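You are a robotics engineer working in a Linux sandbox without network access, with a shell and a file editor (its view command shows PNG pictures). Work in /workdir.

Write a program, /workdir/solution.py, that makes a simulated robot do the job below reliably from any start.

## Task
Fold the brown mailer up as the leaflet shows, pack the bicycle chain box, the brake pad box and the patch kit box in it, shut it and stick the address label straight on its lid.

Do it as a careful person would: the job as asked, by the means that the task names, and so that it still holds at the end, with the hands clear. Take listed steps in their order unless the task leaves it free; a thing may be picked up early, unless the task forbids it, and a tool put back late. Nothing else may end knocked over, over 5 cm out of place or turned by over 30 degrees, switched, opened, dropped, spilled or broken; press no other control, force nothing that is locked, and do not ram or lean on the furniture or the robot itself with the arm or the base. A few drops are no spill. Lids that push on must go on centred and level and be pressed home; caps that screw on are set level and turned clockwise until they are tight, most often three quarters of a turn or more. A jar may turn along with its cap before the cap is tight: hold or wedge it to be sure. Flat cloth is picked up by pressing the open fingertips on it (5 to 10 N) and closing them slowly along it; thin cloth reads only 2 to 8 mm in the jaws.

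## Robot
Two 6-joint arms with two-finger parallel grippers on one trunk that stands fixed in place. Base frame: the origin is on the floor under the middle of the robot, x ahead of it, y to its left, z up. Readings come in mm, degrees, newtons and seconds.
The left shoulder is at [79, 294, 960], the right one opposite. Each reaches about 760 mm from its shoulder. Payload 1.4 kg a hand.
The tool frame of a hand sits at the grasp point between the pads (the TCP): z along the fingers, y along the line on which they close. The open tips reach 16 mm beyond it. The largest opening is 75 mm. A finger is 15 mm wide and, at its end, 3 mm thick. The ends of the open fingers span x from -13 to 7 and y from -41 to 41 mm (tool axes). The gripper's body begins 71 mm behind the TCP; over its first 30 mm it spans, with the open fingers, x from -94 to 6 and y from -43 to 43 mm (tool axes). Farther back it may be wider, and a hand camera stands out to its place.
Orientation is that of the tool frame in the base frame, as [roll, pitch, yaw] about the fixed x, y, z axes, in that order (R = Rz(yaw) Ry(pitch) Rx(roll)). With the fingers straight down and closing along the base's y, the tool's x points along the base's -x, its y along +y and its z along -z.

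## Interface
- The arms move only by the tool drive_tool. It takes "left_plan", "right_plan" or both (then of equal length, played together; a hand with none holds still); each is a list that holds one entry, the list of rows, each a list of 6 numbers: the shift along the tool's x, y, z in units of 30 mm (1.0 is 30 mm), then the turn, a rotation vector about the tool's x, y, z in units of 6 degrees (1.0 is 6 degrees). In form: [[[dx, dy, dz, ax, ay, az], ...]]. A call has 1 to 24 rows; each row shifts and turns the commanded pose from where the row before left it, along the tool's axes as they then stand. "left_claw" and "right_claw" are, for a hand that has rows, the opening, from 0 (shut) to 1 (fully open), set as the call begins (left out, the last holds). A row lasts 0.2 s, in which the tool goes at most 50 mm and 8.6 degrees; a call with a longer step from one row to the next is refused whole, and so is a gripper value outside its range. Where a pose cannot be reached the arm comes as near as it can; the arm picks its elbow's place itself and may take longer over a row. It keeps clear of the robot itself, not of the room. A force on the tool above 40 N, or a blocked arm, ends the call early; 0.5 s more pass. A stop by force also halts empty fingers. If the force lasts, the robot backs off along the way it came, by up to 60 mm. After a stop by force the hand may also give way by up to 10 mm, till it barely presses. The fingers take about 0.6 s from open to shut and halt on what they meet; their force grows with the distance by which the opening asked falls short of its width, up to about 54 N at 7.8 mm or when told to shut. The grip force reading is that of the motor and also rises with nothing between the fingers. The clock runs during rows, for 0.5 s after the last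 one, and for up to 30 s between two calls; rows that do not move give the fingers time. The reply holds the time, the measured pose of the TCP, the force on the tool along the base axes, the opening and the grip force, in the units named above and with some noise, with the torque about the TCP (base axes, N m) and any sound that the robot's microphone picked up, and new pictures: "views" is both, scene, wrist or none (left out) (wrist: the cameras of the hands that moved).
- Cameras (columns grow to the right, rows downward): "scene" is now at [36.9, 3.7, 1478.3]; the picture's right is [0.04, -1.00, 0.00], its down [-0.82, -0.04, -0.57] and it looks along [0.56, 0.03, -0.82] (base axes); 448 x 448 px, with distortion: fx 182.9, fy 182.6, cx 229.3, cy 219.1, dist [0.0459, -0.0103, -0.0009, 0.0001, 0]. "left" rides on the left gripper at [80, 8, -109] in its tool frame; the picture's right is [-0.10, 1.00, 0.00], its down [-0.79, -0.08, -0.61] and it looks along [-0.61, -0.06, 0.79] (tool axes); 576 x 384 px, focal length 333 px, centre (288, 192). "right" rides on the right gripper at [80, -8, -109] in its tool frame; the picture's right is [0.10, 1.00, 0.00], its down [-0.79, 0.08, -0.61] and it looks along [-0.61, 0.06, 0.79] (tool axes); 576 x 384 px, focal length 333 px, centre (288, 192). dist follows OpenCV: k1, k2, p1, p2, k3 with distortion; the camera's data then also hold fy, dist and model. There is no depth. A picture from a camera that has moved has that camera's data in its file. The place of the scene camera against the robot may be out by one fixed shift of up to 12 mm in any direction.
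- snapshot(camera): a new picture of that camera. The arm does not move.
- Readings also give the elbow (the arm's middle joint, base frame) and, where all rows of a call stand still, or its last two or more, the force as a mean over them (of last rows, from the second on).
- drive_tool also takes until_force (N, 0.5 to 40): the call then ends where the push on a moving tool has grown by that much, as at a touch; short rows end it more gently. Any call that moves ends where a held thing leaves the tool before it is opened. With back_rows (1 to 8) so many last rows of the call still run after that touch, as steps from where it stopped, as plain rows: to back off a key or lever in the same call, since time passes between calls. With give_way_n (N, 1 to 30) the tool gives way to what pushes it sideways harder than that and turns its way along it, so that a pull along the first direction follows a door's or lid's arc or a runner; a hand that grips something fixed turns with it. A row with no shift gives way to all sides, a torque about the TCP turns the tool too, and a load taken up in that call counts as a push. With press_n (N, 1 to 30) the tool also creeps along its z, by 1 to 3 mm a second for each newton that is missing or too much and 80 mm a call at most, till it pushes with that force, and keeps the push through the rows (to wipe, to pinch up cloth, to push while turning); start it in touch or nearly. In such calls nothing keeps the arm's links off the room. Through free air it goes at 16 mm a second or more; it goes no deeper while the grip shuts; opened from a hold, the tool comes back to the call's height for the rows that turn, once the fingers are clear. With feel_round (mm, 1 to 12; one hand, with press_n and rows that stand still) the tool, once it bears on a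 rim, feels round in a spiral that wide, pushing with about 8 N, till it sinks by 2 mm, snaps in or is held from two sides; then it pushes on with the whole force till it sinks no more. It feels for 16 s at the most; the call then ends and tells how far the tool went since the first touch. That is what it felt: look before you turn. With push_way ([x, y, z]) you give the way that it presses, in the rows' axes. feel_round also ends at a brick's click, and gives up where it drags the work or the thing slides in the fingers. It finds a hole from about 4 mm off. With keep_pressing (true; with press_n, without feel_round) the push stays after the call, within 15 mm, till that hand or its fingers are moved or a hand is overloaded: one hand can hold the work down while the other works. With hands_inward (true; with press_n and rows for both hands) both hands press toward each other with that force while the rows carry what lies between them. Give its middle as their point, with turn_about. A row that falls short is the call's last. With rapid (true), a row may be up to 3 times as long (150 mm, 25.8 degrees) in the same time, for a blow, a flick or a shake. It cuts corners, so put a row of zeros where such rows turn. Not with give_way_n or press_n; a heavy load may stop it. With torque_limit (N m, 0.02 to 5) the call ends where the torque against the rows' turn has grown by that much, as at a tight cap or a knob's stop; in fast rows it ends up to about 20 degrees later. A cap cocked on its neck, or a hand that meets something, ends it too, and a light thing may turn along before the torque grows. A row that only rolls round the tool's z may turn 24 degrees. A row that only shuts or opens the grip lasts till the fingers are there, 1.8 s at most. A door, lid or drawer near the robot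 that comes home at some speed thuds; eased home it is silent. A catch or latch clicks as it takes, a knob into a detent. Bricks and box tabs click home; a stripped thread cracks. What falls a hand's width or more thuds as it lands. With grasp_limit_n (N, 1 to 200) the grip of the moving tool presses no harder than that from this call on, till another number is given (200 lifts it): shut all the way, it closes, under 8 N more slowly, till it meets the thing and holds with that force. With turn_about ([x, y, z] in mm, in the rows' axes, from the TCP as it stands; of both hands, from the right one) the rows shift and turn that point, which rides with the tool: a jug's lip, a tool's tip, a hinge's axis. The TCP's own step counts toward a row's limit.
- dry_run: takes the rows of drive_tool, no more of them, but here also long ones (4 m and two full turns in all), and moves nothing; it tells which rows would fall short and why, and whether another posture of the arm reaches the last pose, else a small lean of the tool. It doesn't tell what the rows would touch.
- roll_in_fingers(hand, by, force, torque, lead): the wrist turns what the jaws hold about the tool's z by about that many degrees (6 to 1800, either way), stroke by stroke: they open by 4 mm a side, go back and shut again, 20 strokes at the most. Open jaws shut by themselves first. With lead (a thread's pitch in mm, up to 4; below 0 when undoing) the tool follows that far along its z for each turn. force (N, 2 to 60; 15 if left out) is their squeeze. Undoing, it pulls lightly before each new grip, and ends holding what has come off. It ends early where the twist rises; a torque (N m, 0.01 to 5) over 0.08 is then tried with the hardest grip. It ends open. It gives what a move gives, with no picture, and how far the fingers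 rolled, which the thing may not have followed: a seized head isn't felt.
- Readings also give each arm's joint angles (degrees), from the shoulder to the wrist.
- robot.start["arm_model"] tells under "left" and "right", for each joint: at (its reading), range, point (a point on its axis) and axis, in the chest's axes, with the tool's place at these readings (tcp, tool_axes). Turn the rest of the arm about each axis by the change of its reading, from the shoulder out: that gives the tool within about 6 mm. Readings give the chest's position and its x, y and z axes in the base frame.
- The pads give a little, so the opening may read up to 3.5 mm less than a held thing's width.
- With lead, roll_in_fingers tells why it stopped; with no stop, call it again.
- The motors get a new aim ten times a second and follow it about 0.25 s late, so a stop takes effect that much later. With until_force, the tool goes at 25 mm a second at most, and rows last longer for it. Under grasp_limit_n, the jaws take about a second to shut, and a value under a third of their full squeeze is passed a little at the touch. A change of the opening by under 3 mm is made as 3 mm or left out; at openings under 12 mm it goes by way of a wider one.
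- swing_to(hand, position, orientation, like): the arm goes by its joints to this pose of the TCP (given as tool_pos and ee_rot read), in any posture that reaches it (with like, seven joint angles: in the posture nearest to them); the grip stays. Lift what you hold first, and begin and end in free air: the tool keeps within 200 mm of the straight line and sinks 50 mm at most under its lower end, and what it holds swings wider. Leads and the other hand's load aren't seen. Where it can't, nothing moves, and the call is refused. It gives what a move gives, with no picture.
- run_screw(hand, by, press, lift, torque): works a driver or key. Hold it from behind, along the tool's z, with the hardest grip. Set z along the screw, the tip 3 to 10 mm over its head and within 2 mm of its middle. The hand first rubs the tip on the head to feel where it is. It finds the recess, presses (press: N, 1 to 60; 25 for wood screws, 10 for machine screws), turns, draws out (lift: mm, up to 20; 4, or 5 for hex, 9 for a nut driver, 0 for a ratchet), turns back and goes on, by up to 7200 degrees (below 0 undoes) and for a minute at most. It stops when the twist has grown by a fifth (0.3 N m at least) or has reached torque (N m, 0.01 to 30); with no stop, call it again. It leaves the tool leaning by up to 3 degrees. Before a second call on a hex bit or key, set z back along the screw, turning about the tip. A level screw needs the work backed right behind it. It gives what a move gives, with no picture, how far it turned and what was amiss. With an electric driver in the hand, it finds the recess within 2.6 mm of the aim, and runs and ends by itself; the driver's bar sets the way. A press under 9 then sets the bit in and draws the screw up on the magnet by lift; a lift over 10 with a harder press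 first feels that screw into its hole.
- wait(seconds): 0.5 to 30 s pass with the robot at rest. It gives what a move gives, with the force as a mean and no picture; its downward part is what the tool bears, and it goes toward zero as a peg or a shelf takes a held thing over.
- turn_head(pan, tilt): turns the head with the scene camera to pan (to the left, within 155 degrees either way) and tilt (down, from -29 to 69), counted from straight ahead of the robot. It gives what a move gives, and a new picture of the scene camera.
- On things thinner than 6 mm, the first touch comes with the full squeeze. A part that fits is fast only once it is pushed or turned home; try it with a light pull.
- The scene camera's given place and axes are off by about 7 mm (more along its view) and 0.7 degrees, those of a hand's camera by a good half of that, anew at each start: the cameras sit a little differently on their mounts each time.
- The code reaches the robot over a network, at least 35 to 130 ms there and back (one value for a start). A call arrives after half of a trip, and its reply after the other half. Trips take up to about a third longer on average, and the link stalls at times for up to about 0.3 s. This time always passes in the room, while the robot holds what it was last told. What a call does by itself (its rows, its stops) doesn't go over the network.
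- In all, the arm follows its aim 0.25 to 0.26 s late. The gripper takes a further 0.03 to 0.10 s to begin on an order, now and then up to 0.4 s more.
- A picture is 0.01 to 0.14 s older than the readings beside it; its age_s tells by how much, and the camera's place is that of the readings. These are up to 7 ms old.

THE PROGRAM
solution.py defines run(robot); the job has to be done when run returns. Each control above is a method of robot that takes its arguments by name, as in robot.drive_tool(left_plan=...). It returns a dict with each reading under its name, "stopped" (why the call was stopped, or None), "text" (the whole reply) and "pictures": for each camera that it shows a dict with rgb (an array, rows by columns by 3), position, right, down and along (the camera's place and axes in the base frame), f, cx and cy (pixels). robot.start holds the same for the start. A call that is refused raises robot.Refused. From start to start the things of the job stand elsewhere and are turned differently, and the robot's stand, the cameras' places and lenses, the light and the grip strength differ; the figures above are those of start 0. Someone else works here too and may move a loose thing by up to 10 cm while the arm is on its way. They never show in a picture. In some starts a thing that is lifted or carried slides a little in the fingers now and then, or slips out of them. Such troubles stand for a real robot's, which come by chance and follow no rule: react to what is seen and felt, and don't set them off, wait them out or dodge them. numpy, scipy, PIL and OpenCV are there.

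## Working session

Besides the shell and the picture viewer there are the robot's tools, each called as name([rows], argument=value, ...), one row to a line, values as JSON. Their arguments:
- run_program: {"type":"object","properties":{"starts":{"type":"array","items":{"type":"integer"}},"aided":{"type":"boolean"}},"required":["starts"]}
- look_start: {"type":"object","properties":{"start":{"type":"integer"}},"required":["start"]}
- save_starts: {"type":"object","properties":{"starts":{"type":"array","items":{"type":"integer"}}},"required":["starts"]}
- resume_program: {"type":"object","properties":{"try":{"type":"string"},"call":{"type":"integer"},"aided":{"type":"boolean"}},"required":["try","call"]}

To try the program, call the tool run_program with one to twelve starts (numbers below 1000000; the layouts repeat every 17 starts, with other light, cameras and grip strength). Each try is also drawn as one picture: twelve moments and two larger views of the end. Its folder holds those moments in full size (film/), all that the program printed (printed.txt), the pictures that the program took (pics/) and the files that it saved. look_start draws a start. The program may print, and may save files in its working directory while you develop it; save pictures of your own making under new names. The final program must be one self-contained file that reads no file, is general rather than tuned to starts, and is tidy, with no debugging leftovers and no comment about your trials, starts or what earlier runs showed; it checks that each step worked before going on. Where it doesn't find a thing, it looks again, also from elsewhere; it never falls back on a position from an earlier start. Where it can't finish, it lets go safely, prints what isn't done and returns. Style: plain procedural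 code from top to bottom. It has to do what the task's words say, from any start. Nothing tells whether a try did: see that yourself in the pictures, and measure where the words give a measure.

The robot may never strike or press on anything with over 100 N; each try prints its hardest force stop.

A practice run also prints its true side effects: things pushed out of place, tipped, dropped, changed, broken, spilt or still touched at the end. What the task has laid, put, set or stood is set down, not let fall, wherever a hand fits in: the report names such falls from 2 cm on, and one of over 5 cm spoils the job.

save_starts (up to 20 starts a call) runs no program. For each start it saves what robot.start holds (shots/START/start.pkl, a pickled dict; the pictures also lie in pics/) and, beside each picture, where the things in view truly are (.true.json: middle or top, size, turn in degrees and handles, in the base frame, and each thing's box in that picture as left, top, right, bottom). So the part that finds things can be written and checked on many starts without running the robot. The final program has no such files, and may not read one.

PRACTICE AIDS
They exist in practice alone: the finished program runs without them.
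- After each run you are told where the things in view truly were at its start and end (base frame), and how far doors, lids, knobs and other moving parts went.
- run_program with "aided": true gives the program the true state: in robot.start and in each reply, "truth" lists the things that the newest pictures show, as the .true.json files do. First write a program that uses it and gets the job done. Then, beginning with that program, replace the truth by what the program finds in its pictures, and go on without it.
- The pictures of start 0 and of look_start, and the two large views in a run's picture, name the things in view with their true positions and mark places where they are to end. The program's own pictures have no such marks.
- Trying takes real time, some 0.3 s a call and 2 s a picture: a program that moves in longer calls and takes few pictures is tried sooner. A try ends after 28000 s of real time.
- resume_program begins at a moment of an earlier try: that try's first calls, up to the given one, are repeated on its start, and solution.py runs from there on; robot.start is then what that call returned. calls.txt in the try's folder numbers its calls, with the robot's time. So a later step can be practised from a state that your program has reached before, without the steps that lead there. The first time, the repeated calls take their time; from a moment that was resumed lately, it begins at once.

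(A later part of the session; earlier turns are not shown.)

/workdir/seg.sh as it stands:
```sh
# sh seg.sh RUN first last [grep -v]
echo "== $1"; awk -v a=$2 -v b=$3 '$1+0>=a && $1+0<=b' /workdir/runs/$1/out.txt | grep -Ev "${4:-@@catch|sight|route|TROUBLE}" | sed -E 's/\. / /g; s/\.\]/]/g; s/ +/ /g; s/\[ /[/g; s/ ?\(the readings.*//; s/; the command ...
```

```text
truly, at the end (base frame, mm): address label middle [407.0, 63.0, 806.0], turned -89.0 degrees; brown mailer left wall top middle [404.0, 169.0, 806.0], turned to 94.0 degrees (shut 90.0, open 0.0); brown mailer left outer wall middle [403.0, 173.0, 779.0], turned to 89.5 degrees (shut 90.0, open 0.0); brown mailer left inner wall middle [404.0, 165.0, 779.0], turned to 85.3 degrees (shut 90.0, open 0.0); brown mailer front wall middle [356.0, 83.0, 779.0], turned to 89.1 degrees (shut 90.0, open 0.0); brown mailer tuck flap middle [359.0, 83.0, 778.0], turned to 88.0 degrees (shut 90.0, open 0.0); brown mailer lid middle [405.0, 84.0, 804.0], turned to 91.5 degrees (shut 90.0, open 0.0); brown mailer back wall middle [453.0, 85.0, 779.0], turned to 91.3 degrees (shut 90.0, open 0.0); brown mailer right wall top middle [406.0, -1.0, 807.0], turned to 85.0 degrees (shut 90.0, open 0.0); brown mailer right outer wall middle [406.0, -4.0, 779.0], turned to 89.5 degrees (shut 90.0, open 0.0); brown mailer right inner wall middle [406.0, 3.0, 780.0], turned to 94.2 degrees (shut 90.0, open 0.0); label feeder middle [578.0, -186.0, 787.0], turned -123.0 degrees
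truly, parts that move: brown mailer front wall turns from 90 (shut) to 0 (open) degrees: 0 at the start, 0 to 146.9 on the way, 89.1 at the end; brown mailer right front ear turns from 90 (shut) to 0 (open) degrees: -0 at the start, -24.2 to 137.8 on the way, 89.4 at the end; brown mailer right inner wall turns from 90 (shut) to 0 (open) degrees: -0 at the start, -0 to 108.2 on the way, 94.2 at the end; brown mailer left front ear turns from 90 (shut) to 0 (open) degrees: -0 at the start, -24.2 to 137 on the way, 89.4 at the end; brown mailer right wall top turns from 90 (shut) to 0 (open) degrees: -0 at the start, -0 to 99 on the way, 85 at the end; brown mailer right outer wall turns from 90 (shut) to 0 (open) degrees: -0 at the start, -0 to 91.4 on the way, 89.5 at the end; brown mailer left outer wall turns from 90 (shut) to 0 (open) degrees: -0 at the start, -0 to 90.5 on the way, 89.5 at the end; brown mailer left wall top turns from 90 (shut) to 0 (open) degrees: -0 at the start, -0 to 95.7 on the way, 94 at the end
Trouble while moving the patch kit box aside: the patch kit box is not where it was seen
Trouble while moving the patch kit box aside: the patch kit box is not where it was seen
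Trouble while moving the patch kit box aside: the patch kit box is not where it was seen
Trouble while moving the patch kit box aside: the patch kit box is not where it was seen
Trouble while moving the patch kit box aside: the patch kit box is not where it was seen
Trouble while moving the patch kit box aside: the patch kit box is not where it was seen
Trouble while moving the patch kit box aside: the patch kit box is not where it was seen
Trouble while packing the bicycle chain box: the bicycle chain box is not where it was seen
The mailer is packed, shut and labelled.

start 520: the program ran to its end; ended at 1692 s after 1009 calls; force stops 0; side effects: none; picture: runs/104_start520/film.png
truly, at the start (base frame, mm): brown mailer middle [461.0, 36.0, 751.0], turned -112.0 degrees; bicycle chain box middle [598.0, 227.0, 760.0], turned -74.0 degrees; brown mailer inside top [465.0, 34.0, 753.0], turned -112.0 degrees; brake pad box middle [435.0, 343.0, 759.0], turned 155.0 degrees; patch kit box middle [403.0, -285.0, 760.0], turned 75.0 degrees; address label middle [525.0, -355.0, 826.0], turned -92.0 degrees; brown mailer right inner wall middle [395.0, -128.0, 751.0], turned to -0.0 degrees (shut 90.0, open 0.0); brown mailer right wall top middle [406.0, -100.0, 751.0], turned to -0.0 degrees (shut 90.0, open 0.0); brown mailer right outer wall middle [418.0, -71.0, 751.0], turned to -0.0 degrees (shut 90.0, open 0.0); brown mailer right front ear middle [352.0, -34.0, 751.0], turned to -0.0 degrees (shut 90.0, open 0.0); brown mailer front wall middle [391.0, 65.0, 751.0], turned to 0.0 degrees (shut 90.0, open 0.0); brown mailer right back ear middle [491.0, -91.0, 751.0], turned to 0.0 degrees (shut 90.0, open 0.0); brown mailer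 left front ear middle [432.0, 163.0, 751.0], turned to -0.0 degrees (shut 90.0, open 0.0); brown mailer right lid wing middle [565.0, -111.0, 751.0], turned to 0.0 degrees (shut 90.0, open 0.0); brown mailer left outer wall middle [505.0, 143.0, 751.0], turned to -0.0 degrees (shut 90.0, open 0.0); brown mailer left wall top middle [517.0, 172.0, 751.0], turned to -0.0 degrees (shut 90.0, open 0.0)
truly, at the end (base frame, mm): address label middle [431.0, 31.0, 806.0], turned -87.0 degrees; brown mailer left wall top middle [419.0, 135.0, 806.0], turned to 93.4 degrees (shut 90.0, open 0.0); brown mailer left outer wall middle [419.0, 138.0, 779.0], turned to 89.5 degrees (shut 90.0, open 0.0); brown mailer left inner wall middle [419.0, 131.0, 779.0], turned to 85.8 degrees (shut 90.0, open 0.0); brown mailer front wall middle [375.0, 47.0, 779.0], turned to 89.1 degrees (shut 90.0, open 0.0); brown mailer tuck flap middle [378.0, 47.0, 778.0], turned to 88.0 degrees (shut 90.0, open 0.0); brown mailer right wall top middle [429.0, -35.0, 807.0], turned to 86.8 degrees (shut 90.0, open 0.0); brown mailer lid middle [424.0, 50.0, 804.0], turned to 91.5 degrees (shut 90.0, open 0.0); brown mailer right outer wall middle [429.0, -39.0, 779.0], turned to 89.5 degrees (shut 90.0, open 0.0); brown mailer right inner wall middle [429.0, -32.0, 780.0], turned to 92.5 degrees (shut 90.0, open 0.0); label feeder middle [578.0, -356.0, 787.0], turned -93.0 degrees; brown mailer back wall middle [472.0, 52.0, 779.0], turned to 91.3 degrees (shut 90.0, open 0.0)
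truly, parts that move: brown mailer right inner wall turns from 90 (shut) to 0 (open) degrees: -0 at the start, -0 to 109.2 on the way, 92.5 at the end; brown mailer right wall top turns from 90 (shut) to 0 (open) degrees: -0 at the start, -0 to 99 on the way, 86.8 at the end; brown mailer right outer wall turns from 90 (shut) to 0 (open) degrees: -0 at the start, -0 to 91 on the way, 89.5 at the end; brown mailer right front ear turns from 90 (shut) to 0 (open) degrees: -0 at the start, -24.8 to 136.6 on the way, 89.4 at the end; brown mailer front wall turns from 90 (shut) to 0 (open) degrees: 0 at the start, 0 to 147.1 on the way, 89.1 at the end; brown mailer right back ear turns from 90 (shut) to 0 (open) degrees: 0 at the start, -5 to 143.6 on the way, 89.4 at the end; brown mailer left front ear turns from 90 (shut) to 0 (open) degrees: -0 at the start, -24.8 to 138.6 on the way, 89.4 at the end; brown mailer right lid wing turns from 90 (shut) to 0 (open) degrees: 0 at the start, 0 to 167.3 on the way, 95.5 at the end
The mailer is packed, shut and labelled.

start 521: the program ran to its end; ended at 1558 s after 992 calls; force stops 0; side effects: none; picture: runs/104_start521/film.png
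truly, at the start (base frame, mm): brown mailer middle [390.0, 61.0, 751.0], turned -80.0 degrees; bicycle chain box middle [605.0, 243.0, 760.0], turned 168.0 degrees; brown mailer inside top [394.0, 62.0, 753.0], turned -80.0 degrees; brake pad box middle [434.0, 372.0, 759.0], turned 129.0 degrees; patch kit box middle [333.0, -180.0, 760.0], turned 99.0 degrees; address label middle [600.0, -177.0, 826.0], turned -57.0 degrees; brown mailer right front ear middle [335.0, -56.0, 751.0], turned to -0.0 degrees (shut 90.0, open 0.0); brown mailer front wall middle [315.0, 48.0, 751.0], turned to 0.0 degrees (shut 90.0, open 0.0); brown mailer left inner wall middle [359.0, 235.0, 751.0], turned to -0.0 degrees (shut 90.0, open 0.0); brown mailer right outer wall middle [411.0, -53.0, 751.0], turned to -0.0 degrees (shut 90.0, open 0.0); brown mailer left wall top middle [364.0, 206.0, 751.0], turned to -0.0 degrees (shut 90.0, open 0.0); brown mailer right wall top middle [416.0, -83.0, 751.0], turned to -0.0 degrees (shut 90.0, open 0.0); brown mailer left outer wall middle [370.0, 176.0, 751.0], turned to -0.0 degrees (shut 90.0, open 0.0); brown mailer left front ear middle [298.0, 153.0, 751.0], turned to -0.0 degrees (shut 90.0, open 0.0); brown mailer right inner wall middle [422.0, -113.0, 751.0], turned to -0.0 degrees (shut 90.0, open 0.0); brown mailer left back ear middle [445.0, 179.0, 751.0], turned to 0.0 degrees (shut 90.0, open 0.0)
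truly, at the end (base frame, mm): address label middle [425.0, 26.0, 806.0], turned -94.0 degrees; brown mailer left wall top middle [429.0, 130.0, 806.0], turned to 93.6 degrees (shut 90.0, open 0.0); brown mailer left outer wall middle [430.0, 133.0, 779.0], turned to 89.5 degrees (shut 90.0, open 0.0); brown mailer left inner wall middle [429.0, 126.0, 779.0], turned to 85.6 degrees (shut 90.0, open 0.0); brown mailer front wall middle [374.0, 48.0, 779.0], turned to 89.1 degrees (shut 90.0, open 0.0); brown mailer tuck flap middle [377.0, 48.0, 778.0], turned to 88.0 degrees (shut 90.0, open 0.0); brown mailer lid middle [424.0, 45.0, 804.0], turned to 91.5 degrees (shut 90.0, open 0.0); brown mailer right wall top middle [418.0, -40.0, 807.0], turned to 84.9 degrees (shut 90.0, open 0.0); brown mailer right outer wall middle [418.0, -43.0, 779.0], turned to 89.5 degrees (shut 90.0, open 0.0); brown mailer right inner wall middle [418.0, -36.0, 780.0], turned to 94.4 degrees (shut 90.0, open 0.0); brown mailer back wall middle [472.0, 42.0, 779.0], turned to 91.3 degrees (shut 90.0, open 0.0)
truly, parts that move: brown mailer right front ear turns from 90 (shut) to 0 (open) degrees: -0 at the start, -27.4 to 137.4 on the way, 89.4 at the end; brown mailer front wall turns from 90 (shut) to 0 (open) degrees: 0 at the start, -1.2 to 148 on the way, 89.1 at the end; brown mailer left inner wall turns from 90 (shut) to 0 (open) degrees: -0 at the start, -0 to 106.9 on the way, 85.6 at the end; brown mailer right outer wall turns from 90 (shut) to 0 (open) degrees: -0 at the start, -0 to 90.5 on the way, 89.5 at the end; brown mailer left wall top turns from 90 (shut) to 0 (open) degrees: -0 at the start, -0 to 99.4 on the way, 93.6 at the end; brown mailer right wall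 top turns from 90 (shut) to 0 (open) degrees: -0 at the start, -0 to 99.3 on the way, 84.9 at the end; brown mailer left outer wall turns from 90 (shut) to 0 (open) degrees: -0 at the start, -0 to 90.4 on the way, 89.5 at the end; brown mailer left front ear turns from 90 (shut) to 0 (open) degrees: -0 at the start, -27.4 to 139.6 on the way, 89.4 at the end
The mailer is packed, shut and labelled.

start 522: the program ran to its end; ended at 1463 s after 938 calls; force stops 0; side effects: none; picture: runs/104_start522/film.png
truly, at the start (base frame, mm): brown mailer middle [404.0, 88.0, 751.0], turned -74.0 degrees; bicycle chain box middle [394.0, 456.0, 760.0], turned -21.0 degrees; brown mailer inside top [408.0, 89.0, 753.0], turned -74.0 degrees; brake pad box middle [646.0, 288.0, 759.0], turned -110.0 degrees; patch kit box middle [405.0, -228.0, 760.0], turned 27.0 degrees; address label middle [615.0, -127.0, 826.0], turned -114.0 degrees; brown mailer left inner wall middle [355.0, 258.0, 751.0], turned to -0.0 degrees (shut 90.0, open 0.0); brown mailer left wall top middle [363.0, 229.0, 751.0], turned to -0.0 degrees (shut 90.0, open 0.0); brown mailer left front ear middle [302.0, 169.0, 751.0], turned to -0.0 degrees (shut 90.0, open 0.0); brown mailer left outer wall middle [372.0, 199.0, 751.0], turned to -0.0 degrees (shut 90.0, open 0.0); brown mailer right front ear middle [361.0, -35.0, 751.0], turned to -0.0 degrees (shut 90.0, open 0.0); brown mailer left back ear middle [447.0, 211.0, 751.0], turned to 0.0 degrees (shut 90.0, open 0.0); brown mailer front wall middle [331.0, 67.0, 751.0], turned to 0.0 degrees (shut 90.0, open 0.0); brown mailer right outer wall middle [436.0, -24.0, 751.0], turned to -0.0 degrees (shut 90.0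, open 0.0); brown mailer right wall top middle [445.0, -53.0, 751.0], turned to -0.0 degrees (shut 90.0, open 0.0); brown mailer right inner wall middle [453.0, -82.0, 751.0], turned to -0.0 degrees (shut 90.0, open 0.0)
truly, at the end (base frame, mm): address label middle [405.0, 35.0, 806.0], turned -97.0 degrees; brown mailer left wall top middle [412.0, 139.0, 806.0], turned to 93.9 degrees (shut 90.0, open 0.0); brown mailer left outer wall middle [412.0, 142.0, 779.0], turned to 89.5 degrees (shut 90.0, open 0.0); brown mailer left inner wall middle [411.0, 135.0, 779.0], turned to 85.4 degrees (shut 90.0, open 0.0); brown mailer front wall middle [355.0, 59.0, 779.0], turned to 89.1 degrees (shut 90.0, open 0.0); brown mailer tuck flap middle [358.0, 58.0, 778.0], turned to 88.0 degrees (shut 90.0, open 0.0); brown mailer lid middle [404.0, 54.0, 804.0], turned to 91.5 degrees (shut 90.0, open 0.0); brown mailer right wall top middle [396.0, -31.0, 807.0], turned to 86.2 degrees (shut 90.0, open 0.0); brown mailer right outer wall middle [396.0, -34.0, 779.0], turned to 89.5 degrees (shut 90.0, open 0.0); brown mailer right inner wall middle [397.0, -27.0, 780.0], turned to 93.1 degrees (shut 90.0, open 0.0); brown mailer back wall middle [452.0, 50.0, 779.0], turned to 91.3 degrees (shut 90.0, open 0.0)
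truly, parts that move: brown mailer left inner wall turns from 90 (shut) to 0 (open) degrees: -0 at the start, -0 to 109 on the way, 85.4 at the end; brown mailer left wall top turns from 90 (shut) to 0 (open) degrees: -0 at the start, -0 to 98.3 on the way, 93.9 at the end; brown mailer left front ear turns from 90 (shut) to 0 (open) degrees: -0 at the start, -32 to 136.9 on the way, 89.4 at the end; brown mailer left outer wall turns from 90 (shut) to 0 (open) degrees: -0 at the start, -0 to 90.5 on the way, 89.5 at the end; brown mailer right front ear turns from 90 (shut) to 0 (open) degrees: -0 at the start, -32 to 136.4 on the way, 89.4 at the end; brown mailer left back ear turns from 90 (shut) to 0 (open) degrees: 0 at the start, -18 to 143.9 on the way, 89.4 at the end; brown mailer front wall turns from 90 (shut) to 0 (open) degrees: 0 at the start, -0.1 to 149.6 on the way, 89.1 at the end; brown mailer right outer wall turns from 90 (shut) to 0 (open) degrees: -0 at the start, -0 to 90.9 on the way, 89.5 at the end
The mailer is packed, shut and labelled.

start 523: the program ran to its end; ended at 1590 s after 1006 calls; force stops 0; side effects: none; picture: runs/104_start523/film.png
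truly, at the start (base frame, mm): brown mailer middle [439.0, 161.0, 751.0], turned -124.0 degrees; bicycle chain box middle [384.0, 372.0, 760.0], turned -35.0 degrees; brown mailer inside top [443.0, 159.0, 753.0], turned -124.0 degrees; brake pad box middle [538.0, 500.0, 759.0], turned 80.0 degrees; patch kit box middle [389.0, -115.0, 760.0], turned 11.0 degrees; address label middle [532.0, -206.0, 826.0], turned -56.0 degrees; brown mailer front wall middle [376.0, 204.0, 751.0], turned to 0.0 degrees (shut 90.0, open 0.0); brown mailer left front ear middle [436.0, 291.0, 751.0], turned to -0.0 degrees (shut 90.0, open 0.0); brown mailer right front ear middle [318.0, 115.0, 751.0], turned to -0.0 degrees (shut 90.0, open 0.0); brown mailer left outer wall middle [504.0, 258.0, 751.0], turned to -0.0 degrees (shut 90.0, open 0.0); brown mailer right outer wall middle [375.0, 65.0, 751.0], turned to -0.0 degrees (shut 90.0, open 0.0); brown mailer left wall top middle [521.0, 284.0, 751.0], turned to -0.0 degrees (shut 90.0, open 0.0); brown mailer right wall top middle [358.0, 39.0, 751.0], turned to -0.0 degrees (shut 90.0, open 0.0); brown mailer left inner wall middle [538.0, 308.0, 751.0], turned to -0.0 degrees (shut 90.0, open 0.0); brown mailer back wall middle [503.0, 119.0, 751.0], turned to -0.0 degrees (shut 90.0, open 0.0); brown mailer right inner wall middle [341.0, 15.0, 751.0], turned to -0.0 degrees (shut 90.0, open 0.0)
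truly, at the end (base frame, mm): address label middle [393.0, 62.0, 805.0], turned -97.0 degrees; brown mailer left wall top middle [410.0, 140.0, 806.0], turned to 94.0 degrees (shut 90.0, open 0.0); brown mailer left outer wall middle [410.0, 144.0, 779.0], turned to 89.5 degrees (shut 90.0, open 0.0); brown mailer left inner wall middle [409.0, 137.0, 779.0], turned to 85.2 degrees (shut 90.0, open 0.0); brown mailer front wall middle [349.0, 63.0, 779.0], turned to 89.1 degrees (shut 90.0, open 0.0); brown mailer tuck flap middle [352.0, 62.0, 778.0], turned to 88.0 degrees (shut 90.0, open 0.0); brown mailer lid middle [398.0, 56.0, 804.0], turned to 91.5 degrees (shut 90.0, open 0.0); brown mailer right wall top middle [386.0, -28.0, 807.0], turned to 85.1 degrees (shut 90.0, open 0.0); brown mailer right outer wall middle [386.0, -32.0, 779.0], turned to 89.5 degrees (shut 90.0, open 0.0); brown mailer right inner wall middle [387.0, -25.0, 780.0], turned to 94.1 degrees (shut 90.0, open 0.0); brown mailer back wall middle [446.0, 49.0, 779.0], turned to 91.3 degrees (shut 90.0, open 0.0); label feeder middle [576.0, -177.0, 787.0], turned -56.0 degrees
truly, parts that move: brown mailer front wall turns from 90 (shut) to 0 (open) degrees: 0 at the start, 0 to 147.7 on the way, 89.1 at the end; brown mailer left front ear turns from 90 (shut) to 0 (open) degrees: -0 at the start, -26.7 to 137.6 on the way, 89.4 at the end; brown mailer right front ear turns from 90 (shut) to 0 (open) degrees: -0 at the start, -26.7 to 137.9 on the way, 89.4 at the end; brown mailer left outer wall turns from 90 (shut) to 0 (open) degrees: -0 at the start, -0 to 90.4 on the way, 89.5 at the end; brown mailer right outer wall turns from 90 (shut) to 0 (open) degrees: -0 at the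 start, -0 to 91 on the way, 89.5 at the end; brown mailer left wall top turns from 90 (shut) to 0 (open) degrees: -0 at the start, -0 to 98.7 on the way, 94 at the end; brown mailer right wall top turns from 90 (shut) to 0 (open) degrees: -0 at the start, -0 to 99.2 on the way, 85.1 at the end; brown mailer left inner wall turns from 90 (shut) to 0 (open) degrees: -0 at the start, -0 to 108.5 on the way, 85.2 at the end
Trouble while packing the brake pad box: the brake pad box is not where it was seen
Trouble while smoothing the label: the mailer is not where it was seen
The mailer is packed, shut and labelled.

start 525: the program ran to its end; ended at 1923 s after 1182 calls; force stops 0; side effects: none; picture: runs/104_start525/film.png
truly, at the start (base frame, mm): brown mailer middle [424.0, 14.0, 751.0], turned -76.0 degrees; bicycle chain box middle [395.0, 282.0, 760.0], turned -135.0 degrees; brown mailer inside top [428.0, 15.0, 753.0], turned -76.0 degrees; brake pad box middle [511.0, 257.0, 759.0], turned -126.0 degrees; patch kit box middle [389.0, -343.0, 760.0], turned 155.0 degrees; address label middle [590.0, -299.0, 826.0], turned -68.0 degrees; brown mailer left front ear middle [325.0, 99.0, 751.0], turned to -0.0 degrees (shut 90.0, open 0.0); brown mailer left outer wall middle [396.0, 127.0, 751.0], turned to -0.0 degrees (shut 90.0, open 0.0); brown mailer left wall top middle [388.0, 157.0, 751.0], turned to -0.0 degrees (shut 90.0, open 0.0); brown mailer front wall middle [350.0, -5.0, 751.0], turned to 0.0 degrees (shut 90.0, open 0.0); brown mailer left inner wall middle [381.0, 186.0, 751.0], turned to -0.0 degrees (shut 90.0, open 0.0); brown mailer right front ear middle [377.0, -107.0, 751.0], turned to -0.0 degrees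 (shut 90.0, open 0.0); brown mailer left back ear middle [471.0, 135.0, 751.0], turned to 0.0 degrees (shut 90.0, open 0.0); brown mailer back wall middle [498.0, 33.0, 751.0], turned to -0.0 degrees (shut 90.0, open 0.0); brown mailer right wall top middle [460.0, -128.0, 751.0], turned to -0.0 degrees (shut 90.0, open 0.0); brown mailer right outer wall middle [453.0, -98.0, 751.0], turned to -0.0 degrees (shut 90.0, open 0.0)
truly, at the end (base frame, mm): address label middle [402.0, 3.0, 806.0], turned -91.0 degrees; brown mailer left wall top middle [403.0, 107.0, 806.0], turned to 94.0 degrees (shut 90.0, open 0.0); brown mailer left outer wall middle [403.0, 111.0, 779.0], turned to 89.5 degrees (shut 90.0, open 0.0); brown mailer left inner wall middle [403.0, 104.0, 779.0], turned to 85.3 degrees (shut 90.0, open 0.0); brown mailer right wall top middle [400.0, -63.0, 807.0], turned to 85.8 degrees (shut 90.0, open 0.0); brown mailer right outer wall middle [400.0, -66.0, 779.0], turned to 89.5 degrees (shut 90.0, open 0.0); brown mailer right inner wall middle [400.0, -59.0, 780.0], turned to 93.5 degrees (shut 90.0, open 0.0); brown mailer front wall middle [352.0, 23.0, 779.0], turned to 89.1 degrees (shut 90.0, open 0.0); brown mailer tuck flap middle [355.0, 23.0, 778.0], turned to 88.0 degrees (shut 90.0, open 0.0); brown mailer lid middle [401.0, 22.0, 804.0], turned to 91.5 degrees (shut 90.0, open 0.0); brown mailer back wall middle [450.0, 21.0, 779.0], turned to 91.3 degrees (shut 90.0, open 0.0); shaker hood middle [511.0, 590.0, 1065.0], turned to -0.0 degrees (shut 0.0, open 100.0); shaker carriage middle [540.0, 590.0, 971.0], slid to 0.0 (shut -12.0, open 12.0)
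truly, parts that move: brown mailer left front ear turns from 90 (shut) to 0 (open) degrees: -0 at the start, -29.1 to 139.3 on the way, 89.4 at the end; brown mailer left outer wall turns from 90 (shut) to 0 (open) degrees: -0 at the start, -0 to 90.5 on the way, 89.5 at the end; brown mailer left wall top turns from 90 (shut) to 0 (open) degrees: -0 at the start, -0 to 98.5 on the way, 94 at the end; brown mailer front wall turns from 90 (shut) to 0 (open) degrees: 0 at the start, -4.7 to 148.9 on the way, 89.1 at the end; brown mailer left inner wall turns from 90 (shut) to 0 (open) degrees: -0 at the start, -0 to 108.7 on the way, 85.3 at the end; brown mailer right front ear turns from 90 (shut) to 0 (open) degrees: -0 at the start, -29.1 to 138.1 on the way, 89.4 at the end; brown mailer left back ear turns from 90 (shut) to 0 (open) degrees: 0 at the start, -17.9 to 145.8 on the way, 89.5 at the end; brown mailer back wall turns from 90 (shut) to 0 (open) degrees: -0 at the start, -0 to 143.2 on the way, 91.3 at the end
Trouble while moving the bicycle chain box aside: the arm was stopped: stopped in row 6 (left hand): the held thing left the tool; the commanded pose is now the measured one
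The mailer is packed, shut and labelled.

start 526: the program ran to its end; ended at 1494 s after 963 calls; force stops 0; side effects: none; picture: runs/104_start526/film.png
truly, at the start (base frame, mm): brown mailer middle [437.0, 65.0, 751.0], turned -80.0 degrees; bicycle chain box middle [420.0, 349.0, 760.0], turned 0.0 degrees; brown mailer inside top [441.0, 66.0, 753.0], turned -80.0 degrees; brake pad box middle [551.0, 368.0, 759.0], turned -85.0 degrees; patch kit box middle [367.0, -165.0, 760.0], turned -62.0 degrees; address label middle [537.0, -157.0, 826.0], turned -111.0 degrees; brown mailer left front ear middle [345.0, 157.0, 751.0], turned to -0.0 degrees (shut 90.0, open 0.0); brown mailer left wall top middle [412.0, 210.0, 751.0], turned to -0.0 degrees (shut 90.0, open 0.0); brown mailer left outer wall middle [418.0, 179.0, 751.0], turned to -0.0 degrees (shut 90.0, open 0.0); brown mailer left inner wall middle [407.0, 239.0, 751.0], turned to -0.0 degrees (shut 90.0, open 0.0); brown mailer front wall middle [362.0, 52.0, 751.0], turned to 0.0 degrees (shut 90.0, open 0.0); brown mailer left back ear middle [493.0, 182.0, 751.0], turned to 0.0 degrees (shut 90.0, open 0.0); brown mailer back wall middle [512.0, 78.0, 751.0], turned to -0.0 degrees (shut 90.0, open 0.0); brown mailer left lid wing middle [570.0, 186.0, 751.0], turned to 0.0 degrees (shut 90.0, open 0.0); brown mailer right front ear middle [380.0, -52.0, 751.0], turned to -0.0 degrees (shut 90.0, open 0.0); brown mailer lid middle [586.0, 90.0, 751.0], turned to -0.0 degrees (shut 90.0, open 0.0)
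truly, at the end (base frame, mm): address label middle [410.0, 51.0, 806.0], turned -95.0 degrees; brown mailer left wall top middle [416.0, 156.0, 806.0], turned to 93.9 degrees (shut 90.0, open 0.0); brown mailer left outer wall middle [416.0, 160.0, 779.0], turned to 89.5 degrees (shut 90.0, open 0.0); brown mailer left inner wall middle [416.0, 153.0, 779.0], turned to 85.4 degrees (shut 90.0, open 0.0); brown mailer front wall middle [360.0, 76.0, 779.0], turned to 89.1 degrees (shut 90.0, open 0.0); brown mailer tuck flap middle [363.0, 76.0, 778.0], turned to 88.0 degrees (shut 90.0, open 0.0); brown mailer lid middle [409.0, 72.0, 804.0], turned to 91.5 degrees (shut 90.0, open 0.0); brown mailer right wall top middle [402.0, -13.0, 807.0], turned to 86.6 degrees (shut 90.0, open 0.0); brown mailer back wall middle [457.0, 67.0, 779.0], turned to 91.3 degrees (shut 90.0, open 0.0); brown mailer right outer wall middle [401.0, -17.0, 779.0], turned to 89.5 degrees (shut 90.0, open 0.0); brown mailer right inner wall middle [402.0, -10.0, 780.0], turned to 92.7 degrees (shut 90.0, open 0.0); label feeder middle [578.0, -174.0, 787.0], turned -110.0 degrees
truly, parts that move: brown mailer left front ear turns from 90 (shut) to 0 (open) degrees: -0 at the start, -27.8 to 138.3 on the way, 89.4 at the end; brown mailer left wall top turns from 90 (shut) to 0 (open) degrees: -0 at the start, -0 to 98.7 on the way, 93.9 at the end; brown mailer left outer wall turns from 90 (shut) to 0 (open) degrees: -0 at the start, -0 to 90.5 on the way, 89.5 at the end; brown mailer left inner wall turns from 90 (shut) to 0 (open) degrees: -0 at the start, -0 to 109.2 on the way, 85.4 at the end; brown mailer front wall turns from 90 (shut) to 0 (open) degrees: 0 at the start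, -0.3 to 148.2 on the way, 89.1 at the end; brown mailer left back ear turns from 90 (shut) to 0 (open) degrees: 0 at the start, -18.4 to 144.8 on the way, 89.4 at the end; brown mailer back wall turns from 90 (shut) to 0 (open) degrees: -0 at the start, -0 to 143.1 on the way, 91.3 at the end; brown mailer left lid wing turns from 90 (shut) to 0 (open) degrees: 0 at the start, -5 to 164.3 on the way, 92.2 at the end
Trouble while packing the bicycle chain box: the bicycle chain box is not where it was seen
The mailer is packed, shut and labelled.
```

```bash
cd /workdir; a=$(grep -m1 'STEP folding the right side' runs/104_start513/out.txt | awk '{print $1}'); W=190 sh seg.sh 104_start513 $((a-1)) 460 '@@catch|@@pulled|@@gain|@@lever' | sed -E 's/ t0$//'; grep -m3 -E "table|stages|found" runs/104_start513/out.txt; sed -n 100,173p final/c_motion.py | cut -c1-300
```

```text
== 104_start513
284 look 0.93 at [417 76 -91] err [0.2 0.6 -0.1] | fw=81 bw=72 lfe=79 lbe=82 rfe=80 rbe=79
284 STEP folding the right side wall 
286 sight left 0.78 44 at [416 75 -91] err [-1.5 -0.3 -0.3] 
289 sight right 0.84 56 at [416 75 -91] err [-0.9 0.1 -0.1] 
299 @caught r [188 -26 37] [-8 1 -3] w50 riw=22 rwt=19 B[1 1 0]
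303 sight right 0.75 79 at [416 74 -91] err [-0.7 -0.7 -0.1] 
309 @under r [193 5 5] [-1 1 -1] w40 B[1 1 0]
312 @in r [146 5 7] [-3 -1 -1] w40 riw=15 row=11 rwt=13 B[1 1 0]
316 @creased r [146 -2 6] [-5 3 -10] w18 riw=19 row=0 rwt=76 B[1 1 0]
326 look 0.93 at [416 75 -91] err [-1.2 0.1 -0.1] | fw=81 bw=72 lfe=79 lbe=82 rfe=80 rbe=79 rwt~76 riw=9
328 sight right 0.79 101 at [416 75 -91] err [-1.3 -0 -0.3] 
343 @up r [73 -1 68] [-3 1 -0] w62 rfe=89 row=90 rbe=90 B[0 0 0]
347 @rolled r [68 5 50] [-3 2 -3] w41 rfe=96 riw=34 rwt=69 rbe=101 B[0 0 0]
351 sight left 0.82 75 at [416 77 -91] err [-1.4 0.9 -0.1] rfe-15 rbe-22
356 @@ears l [90 1 53] [-0 -1 -19] w71 3.7 71.2 
360 @drawn l [88 -2 49] [-3 -1 -18] w45 lfe=81 rfe=90 riw=30 lbe=84 rbe=90 B[0 -1 0]
365 @rolled r [77 4 22] [-3 1 -4] w24 fw=90 riw=60 rwt=98 B[0 -1 0]
366 !! w 6 (right hand): the held thing left the tool
369 @closed r [83 5 24] [1 -1 1] w16 riw=96 lbe=86 rwt=75 B[1 -1 0]
374 !! w 6 (right hand): the held thing left the tool
377 !! heard: click
377 SABOTAGE 
380 @leaving r [92 -0 21] [0 1 -0] w75 lfe=79 fw=88 riw=99 bw=88 rwt=80 B[-3 0 1]
388 look 0.94 at [413 76 -90] err [1.3 -1.1 0.1] rfe-12 rbe-6 rwt-16 riw-71 | fw=88 bw=88 lfe=79 lbe=82 rfe=89 rbe=89 row=90 rwt=80 riw=99
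388 STEP folding the right side wall 
390 sight left 0.72 38 at [411 75 -90] err [-1 -1.7 -0.1] rfe-12 rbe-6 rwt-16 riw-71
391 !! arm was blocked (forearm on something outside)
391 TROUBLE the arm was stopped: stopped in row 21 (left hand): the arm was blocked (forearm on something outside)
401 look 0.94 at [419 78 -94] err [1 -0.2 0.6] rfe-24 rbe-6 rwt-16 | fw=88 bw=88 lfe=79 lbe=82 rfe=89 rbe=89 row=90 rwt=80 riw=99
401 STEP folding the right side wall 
403 sight left 0.88 35 at [417 77 -94] err [-0.9 -0.8 0.6] rfe-24 rbe-6 rwt-16
404 !! arm was blocked (forearm on something outside)
404 TROUBLE the arm was stopped: stopped in row 21 (left hand): the arm was blocked (forearm on something outside)
414 look 0.95 at [421 77 -96] err [0.1 -0.3 -0.1] rfe-21 rbe-6 rwt-17 | fw=88 bw=88 lfe=79 lbe=82 rfe=89 rbe=89 row=90 rwt=80 riw=99
414 STEP folding the right side wall 
416 sight left 0.88 35 at [419 76 -96] err [-2 -1 -0.2] rfe-21 rbe-6 rwt-17
417 !! arm was blocked (forearm on something outside)
417 TROUBLE the arm was stopped: stopped in row 21 (left hand): the arm was blocked (forearm on something outside)
427 look 0.94 at [422 75 -97] err [0.7 -0.5 0.2] rfe-19 rbe-6 rwt-18 | fw=88 bw=88 lfe=79 lbe=82 rfe=89 rbe=89 row=90 rwt=80 riw=99
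427 STEP folding the right side wall 
429 sight left 0.88 36 at [420 74 -97] err [-1.1 -1 0.1] rfe-19 rbe-6 rwt-18
430 !! arm was blocked (forearm on something outside)
430 TROUBLE the arm was stopped: stopped in row 21 (left hand): the arm was blocked (forearm on something outside)
440 look 0.94 at [422 73 -97] err [-0 0.5 0.6] rfe-21 rbe-6 rwt-14 riw+4 | fw=88 bw=88 lfe=79 lbe=82 rfe=89 rbe=89 row=90 rwt=80 riw=99
440 STEP folding the right side wall 
442 sight left 0.88 36 at [420 72 -98] err [-1.7 -0.6 0.4] rfe-21 rbe-6 rwt-14 riw+4
443 !! arm was blocked (forearm on something outside)
443 TROUBLE the arm was stopped: stopped in row 21 (left hand): the arm was blocked (forearm on something outside)
453 look 0.96 at [423 70 -98] err [0.8 0.4 -0 ] rfe-20 rbe-6 rwt-23 riw+4 | fw=88 bw=88 lfe=79 lbe=82 rfe=89 rbe=89 row=90 rwt=80 riw=99
453 STEP folding the right side wall 
453 GAVE UP folding the right side wall did not succeed 
4 found [ 447. 135.3 -101.9] [ 362. -370. 580.] 0.97 at [ 447.  135. -102.] err [-3.  -4.7  0.1] 
49 table [ 352. -350. 600.] 
54 stages [372. 42. -90.] [410. 76. -91.] 
def block(place, size, base=TABLE, offset=0.):
    R = rot_z(place[2])
    return R, np.array([place[0], place[1], base+size[2]/2])+offset*R[:, 1], np.array(size)/2
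BODY = [block((0, 0, 0), (160, 160, 1500), 0), block((0, 0, 0), (334, 872, 856), 0), block((60, 290, 0), (128, 76, 986), 0), block((60, -290, 0), (128, 76, 986), 0)]
def mailer_blocks():
    return [(R, R@(outline.max(0)+outline.min(0))/2+t, np.ptp(outline, axis=0)/2+Z*CARD/2) for R, t, outline in zip(*panel_poses(S['place'], S['angles']), OUTLINES)]
def room_blocks():
    """The table, what stands behind and beside it, and the robot's own body."""
    front, right, left = S['table']
    return [block((front+350, (left+right)/2, 0), (700, 950, 100), TABLE-100), block((front+580, (left+right)/2, 0), (200, 950, 400)), block((600, left+170, 0), (1200, 300, 130)), block((600, left+250, 0), (1200, 300, 450)), *BODY]
def dispenser_blocks():
    if 'label' not in S['things']: return []
    return [block(S['things']['label'], (124, 122, 77), offset=53), block(S['things']['label'], (85, 60, 4), LABEL_HEIGHT-2)]
def fixed_blocks(): return room_blocks()+dispenser_blocks()
def box_blocks(but=None): return [block(place, BOXES[name][1]) for name, place in S['things'].items() if name in BOXES and name != but]
def surroundings(but=None): return fixed_blocks()+box_blocks(but)+(mailer_blocks() if S['place'] is not None else [])
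def beads(hand, pose, width):
    """The arm from above its elbow, and what it carries, as points and their radii."""
    *parts, (upper_arm, radius) = arm_parts(hand, pose, width); parts += [(upper_arm[:4], radius), (pose[0]+S['load'][hand]@pose[1].T, 0)]
    return np.vstack([points for points, radius in parts]), np.concatenate([[radius]*len(points) for points, radius in parts])
def other_arm(hand): return beads(OTHER[hand], pose_of(OTHER[hand]), width_of(OTHER[hand]))
def distance_to(blocks, points, radii=0):
    R, middle, half = map(np.array, zip(*blocks)); beyond = abs((points-middle[:, None])@R)-half[:, None]
    return (np.linalg.norm(beyond.clip(0), axis=2)+beyond.max(2).clip(None, 0)-radii).min()
def gap_between(a, b):
    """The room between two sets of beads, with a margin round the arms' links."""
    (points, radii), (others, other_radii) = a, b
    return (cdist(points, others)-(radii+13*(radii > 30))[:, None]-(other_radii+13*(other_radii > 30))).min()
def joint_path(hand, a, b, step, twist):
    """The poses after a on the way to b, with all joints turning evenly."""
    coarse = [forward(hand, a+(b-a)*share) for share in np.linspace(0, 1, 7)]
    count = math.ceil(6*max(max(norm(q[0]-p[0])/step, norm(turn_of(p[1].T@q[1]))/twist, 1e-3) for p, q in zip(coarse, coarse[1:])))
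    return [forward(hand, a+(b-a)*(i+1)/count) for i in range(count)]
def route(hand, goal, width):
    """Joint angles to pass on the way to the goal, chosen to keep clear of everything known."""
    blocks = surroundings(); other = other_arm(hand)
    def cost(a, b):
        arms = [beads(hand, pose, width) for pose in joint_path(hand, a, b, 22, 9)]
        room = np.array([min(distance_to(blocks, *arm), gap_between(arm, other)+4) for arm in arms])
        return (1+np.exp((14-room.clip(-25))/4)).sum(), room.min()
    start = aim_of(hand); ends = [inverse(hand, start), inverse(hand, goal)]
    if cost(*ends)[1] > 18: return ends
    out = np.array([-50, 60*SIDE[hand], 50]); middle = between(start, goal, .5)
    near = [via for pose in (start, goal) for via in (backed(pose, 60), moved(pose, 70*Z), moved(pose, out))]+[moved(middle, 110*Z), moved(middle, 2*out), PARK[hand]]
    far = [moved(pose, out*scale) for pose in (start, goal) for scale in ((0, 0, 3), (0, 2, 1), (2.5, 3, 1.5))]
    for vias in (near, near+far):
        nodes = ends+[inverse(hand, via) for via in vias if reach(hand, via) > 2]; costs = np.zeros((len(nodes), len(nodes)))
        for i, j in zip(*np.triu_indices(len(nodes), 1)): costs[i, j] = cost(nodes[i], nodes[j])[0]+2
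        before = shortest_path(costs, directed=False, indices=1, return_predecessors=True)[1]; path = [0]
        while path[-1] != 1: path.append(before[path[-1]])
        least = min(cost(nodes[i], nodes[j])[1] for i, j in zip(path, path[1:]))
        if least > 4: break
    LOG('route', hand, path, least)
    return [nodes[i] for i in path]
def travel(hand, goal, claw=None):
    """Moves through free air to the goal. The opening is set on the way or, where there is no room for that, at the goal."""
    early = claw is not None and distance_to(surroundings(), *beads(hand, aim_of(hand), claw)) > 25
    nodes = route(hand, goal, claw if early else width_of(hand)); rows = []
    for a, b in zip(nodes, nodes[1:]):
        rows += [reading_for(hand, pose) for pose in joint_path(hand, a, b, 36, 7.5)]; rows.append(rows[-1])
    if early: drive({hand: rows}, claw, grasp_limit_n=200)
    else: drive({hand: rows})
    if claw is not None and abs(claw-width_of(hand)) > 1.5: grip(hand, claw, 3, grasp_limit_n=200)
def set_command(hand, pose):
    """Gives the robot a command outright, for when its own may have strayed from the one that the program knows."""
    p, R = pose; LOG('resync', hand, sag(hand))
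    note(S['robot'].swing_to(hand=hand, position=p.tolist(), orientation=Rotation.from_matrix(R).as_euler('xyz', degrees=True).tolist(), like=S['read'][hand+'_joint angles']))
    S['command'][hand] = pose; S['astray'].discard(hand)
def park(*hands):
    """Moves the hands out of the way."""
    for hand in hands:
        if norm(aim_of(hand)[0]-PARK[hand][0]) > 8: travel(hand, PARK[hand])
        if hand in S['astray'] or norm(sag(hand)) > 14 or norm(turn_of(pose_of(hand)[1].T@aim_of(hand)[1])) > 4: set_command(hand, S['command'][hand])
#: Poses in the mailer's frame, mirrored for the hand
```

```bash
cd /workdir && W=190 sh seg.sh 104_start519 0 200 '@@catch|@@pulled|@@gain|@@lever|route' | head -70; a=$(grep -m1 'STEP taking the label' runs/104_start523/out.txt | awk '{print $1}'); W=170 sh seg.sh 104_start523 $((a-1)) 2000 '@@rock|@@smoo|route'
```

```text
== 104_start519
4 found [485.6 154.6 -114.3] [298 -362 588] 0.97 at [486 155 -114] err [-4.4 -4.4 -0.3] 
49 table [308 -358 592] 
49 errors 15 [0.4 -0.4 0.9 -2.8 0.8 -2.9] [0.1 0.1 -0.2 0.7 1.4 -0.5] 
53 look at label [536.2 -159.6 55.8] 0.86 err [0.2 -3.6 -0.2]
54 stages [372 42 -90] [410 96 -91] 
54 STEP moving the brake pad box aside 
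56 look at brake pad box [379.1 363.7 6.4] 0.88 err [2.1 2.7 0.4]
56 shift brake pad box [379.1 363.7 -173.6] 0 [378 440 0] 
58 look at brake pad box [378.5 363.9 -173.7] 0.97 err [1.5 2.9 0.3]
62 picked brake pad box 41.2 [-0.8 0.7 -1.8] 
71 STEP moving the patch kit box aside 
73 look at patch kit box [437.4 -172.2 1.9] 0.65 err [-0.6 -2.2 -0.1]
73 shift patch kit box [437.4 -172.2 -178.1] 20 [438 -260 0] 
75 look at patch kit box [438.7 -173.9 -176.7] 0.60 err [0.7 -3.9 1.3]
75 TROUBLE the patch kit box is not where it was seen 
85 look 0.95 at [493 157 -115] err [2.9 -1.5 -0.6] | 
85 STEP moving the patch kit box aside 
87 look at patch kit box [438.4 -171.3 1.4] 0.68 err [0.4 -1.3 -0.6]
87 shift patch kit box [438.4 -171.3 -178.6] 20 [438 -260 0] 
89 look at patch kit box [440.9 -172.8 -176.6] 0.58 err [2.9 -2.8 1.4]
89 TROUBLE the patch kit box is not where it was seen 
99 look 0.95 at [493 157 -115] err [2.9 -1.7 -0.6] riw-4 | 
99 STEP moving the patch kit box aside 
101 look at patch kit box [441.1 -173.6 2.8] 0.66 err [3.1 -3.6 0.8]
101 shift patch kit box [441.1 -173.6 -177.2] 20 [438 -260 0] 
103 look at patch kit box [439 -173.2 -176.3] 0.62 err [1 -3.2 1.7]
103 TROUBLE the patch kit box is not where it was seen 
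113 look 0.95 at [493 157 -115] err [2.8 -1.6 -0.7] rwt+5 riw-5 | 
113 STEP moving the patch kit box aside 
115 look at patch kit box [437.2 -172.5 1.6] 0.64 err [-0.8 -2.5 -0.4]
115 shift patch kit box [437.2 -172.5 -178.4] 20 [438 -260 0] 
117 look at patch kit box [438.6 -173 -176.8] 0.61 err [0.6 -3 1.2]
117 TROUBLE the patch kit box is not where it was seen 
127 look 0.95 at [493 158 -115] err [2.9 -1.3 -0.6] rwt+7 riw-7 | 
127 STEP moving the patch kit box aside 
129 look at patch kit box [441.7 -172.1 1.3] 0.67 err [3.7 -2.1 -0.7]
129 shift patch kit box [441.7 -172.1 -178.7] 20 [438 -260 0] 
131 look at patch kit box [439.2 -174.9 -176.1] 0.58 err [1.2 -4.9 1.9]
131 TROUBLE the patch kit box is not where it was seen 
141 look 0.95 at [492 158 -115] err [2.1 -1.2 -0.6] rwt+7 riw-7 | 
141 STEP moving the patch kit box aside 
143 look at patch kit box [441.1 -172.7 2.3] 0.62 err [3.1 -2.7 0.3]
143 shift patch kit box [441.1 -172.7 -177.7] 20 [438 -260 0] 
145 look at patch kit box [439.6 -173.9 -176.7] 0.60 err [1.6 -3.9 1.3]
145 TROUBLE the patch kit box is not where it was seen 
155 look 0.96 at [493 157 -115] err [2.9 -1.6 -0.7] rwt+7 riw-7 | 
155 STEP moving the patch kit box aside 
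157 look at patch kit box [438.2 -171.9 0.7] 0.77 err [0.2 -1.9 -1.3]
157 shift patch kit box [438.2 -171.9 -179.3] 20 [438 -260 0] 
159 look at patch kit box [438.9 -172.3 -178.1] 0.60 err [0.9 -2.3 -0.1]
159 TROUBLE the patch kit box is not where it was seen 
169 look 0.96 at [493 158 -115] err [3.1 -1.2 -0.7] rwt+7 riw-7 | 
169 STEP moving the patch kit box aside 
171 look at patch kit box [441 -172.1 2 ] 0.71 err [3 -2.1 -0 ]
171 shift patch kit box [441 -172.1 -178 ] 20 [438 -260 0] 
173 look at patch kit box [439.7 -174.3 -176 ] 0.65 err [1.7 -4.3 2 ]
179 picked patch kit box 36.8 [0.9 -0.5 2.9] 
190 STEP raising the front and back walls 
193 sight left 0.91 120 at [493 158 -114] err [2.5 -0.7 -0.5] rwt+7 riw-7
END calls 1082 sim 1712.5 real 4368 cpu 121
== 104_start523
899 look 0.93 at [388 87 -97] err [-6.2 1.1 0.4] l+4 llw+29 lwt-6 liw+6 rlw+10 | fw=89 bw=91 l=92 tf=88 lfe=89 lbe=89 llw=94 low=90 lwt=94 liw=85 rfe=89 rbe=89 rlw=97 row
899 STEP taking the label 
901 look at label [526.8 -207.9 124.6] 0.95 err [-5.2 -1.9 0.6]
901 pitch 28 14.4 
907 @ready r [312 132 73] [0 -1 2] w36 B[0 0 0] t0
913 @pinched r [288 161 77] [0 4 -3] w0 B[0 0 0] t0
919 @taken r [310 135 138] [1 0 1] w0 B[0 0 0] t0
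920 STEP laying the label on 
927 sight left 0.48 62 at [388 87 -97] err [-9.2 25.1 -1.6] l+23 tf-15 llw+29 lwt-6 liw+6 rlw+10
927 @@gain l [37 -13 164] [-0 -0 1] w75 0.97 36.0 
928 label 0.92 [-0.8 5.8 2.8] 12.7 
933 sight left 0.52 58 at [388 87 -97] err [-15.2 32.1 0.4] l+25 tf-15 llw+29 lwt-6 liw+6 rlw+10
933 @@gain l [38 -13 165] [1 -1 2] w75 1.3 42.0 
934 label 0.92 [0.7 -1 1.3] 11.2 
939 sight left 0.50 61 at [388 87 -97] err [-12.2 31.1 1.4] l+23 tf-14 llw+29 lwt-6 liw+6 rlw+10
939 @@gain l [38 -12 166] [-0 1 1] w75 1.6 42.0 
940 label 0.92 [0.8 0.1 0.2] 11.6 
942 @laid r [26 -13 72] [-2 1 -1] w0 l=82 tf=96 B[5 -30 -1] t0
944 sight left 0.62 58 at [388 87 -97] err [-11.2 31.1 1.4] l+13 tf-9 llw+29 lwt-6 liw+6 rlw+10
944 @@gain l [-12 12 100] [-0 -0 0] w0 2.0 24.0 
952 @slipped r [25 -43 64] [0 -0 1] w8 l=92 tf=88 B[4 -30 -1] t0
955 STEP smoothing the label 
958 sight left 0.56 82 at [388 87 -97] err [-10.2 31.1 1.4] l+4 llw+29 lwt-6 liw+6
958 @@gain l [38 -11 176] [-1 0 1] w75 2.0 36.0 
959 label 0.99 [0.2 -4.9 -0.9] 0.00 
961 sight left 0.12 151 at [388 87 -97] err [-10.2 31.1 1.4] l+4 llw+29 lwt-6 liw+6
961 @@gain l [55 -2 99] [1 -2 -0] w0 7.3 30.6 
961 TROUBLE the mailer is not where it was seen 
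973 look 0.94 at [394 57 -98] err [-4.3 0.5 -0 ] l+4 llw+29 lwt-6 liw+6 rlw+10 | fw=89 bw=91 l=92 tf=88 lfe=89 lbe=89 llw=94 low=90 lwt=94 liw=85 rfe=89 rbe=89 rlw=97 row
973 STEP smoothing the label 
975 sight left 0.90 89 at [393 56 -98] err [-5.1 0.1 0 ] l+4 llw+29 lwt-6 liw+6 rlw+10
976 label 0.99 [-4.3 25.3 0.4] 0.00 
978 sight left 0.95 144 at [393 57 -98] err [-5.1 1.3 0.2] l+4 llw+29 lwt-6 liw+6 rlw+10
1004 sight left 0.91 81 at [392 57 -98] err [-5.6 0.6 0.1] l+4 llw+29 lwt-6 liw+6
1005 label 0.99 [-3.8 24.9 0.4] 0.00 
```

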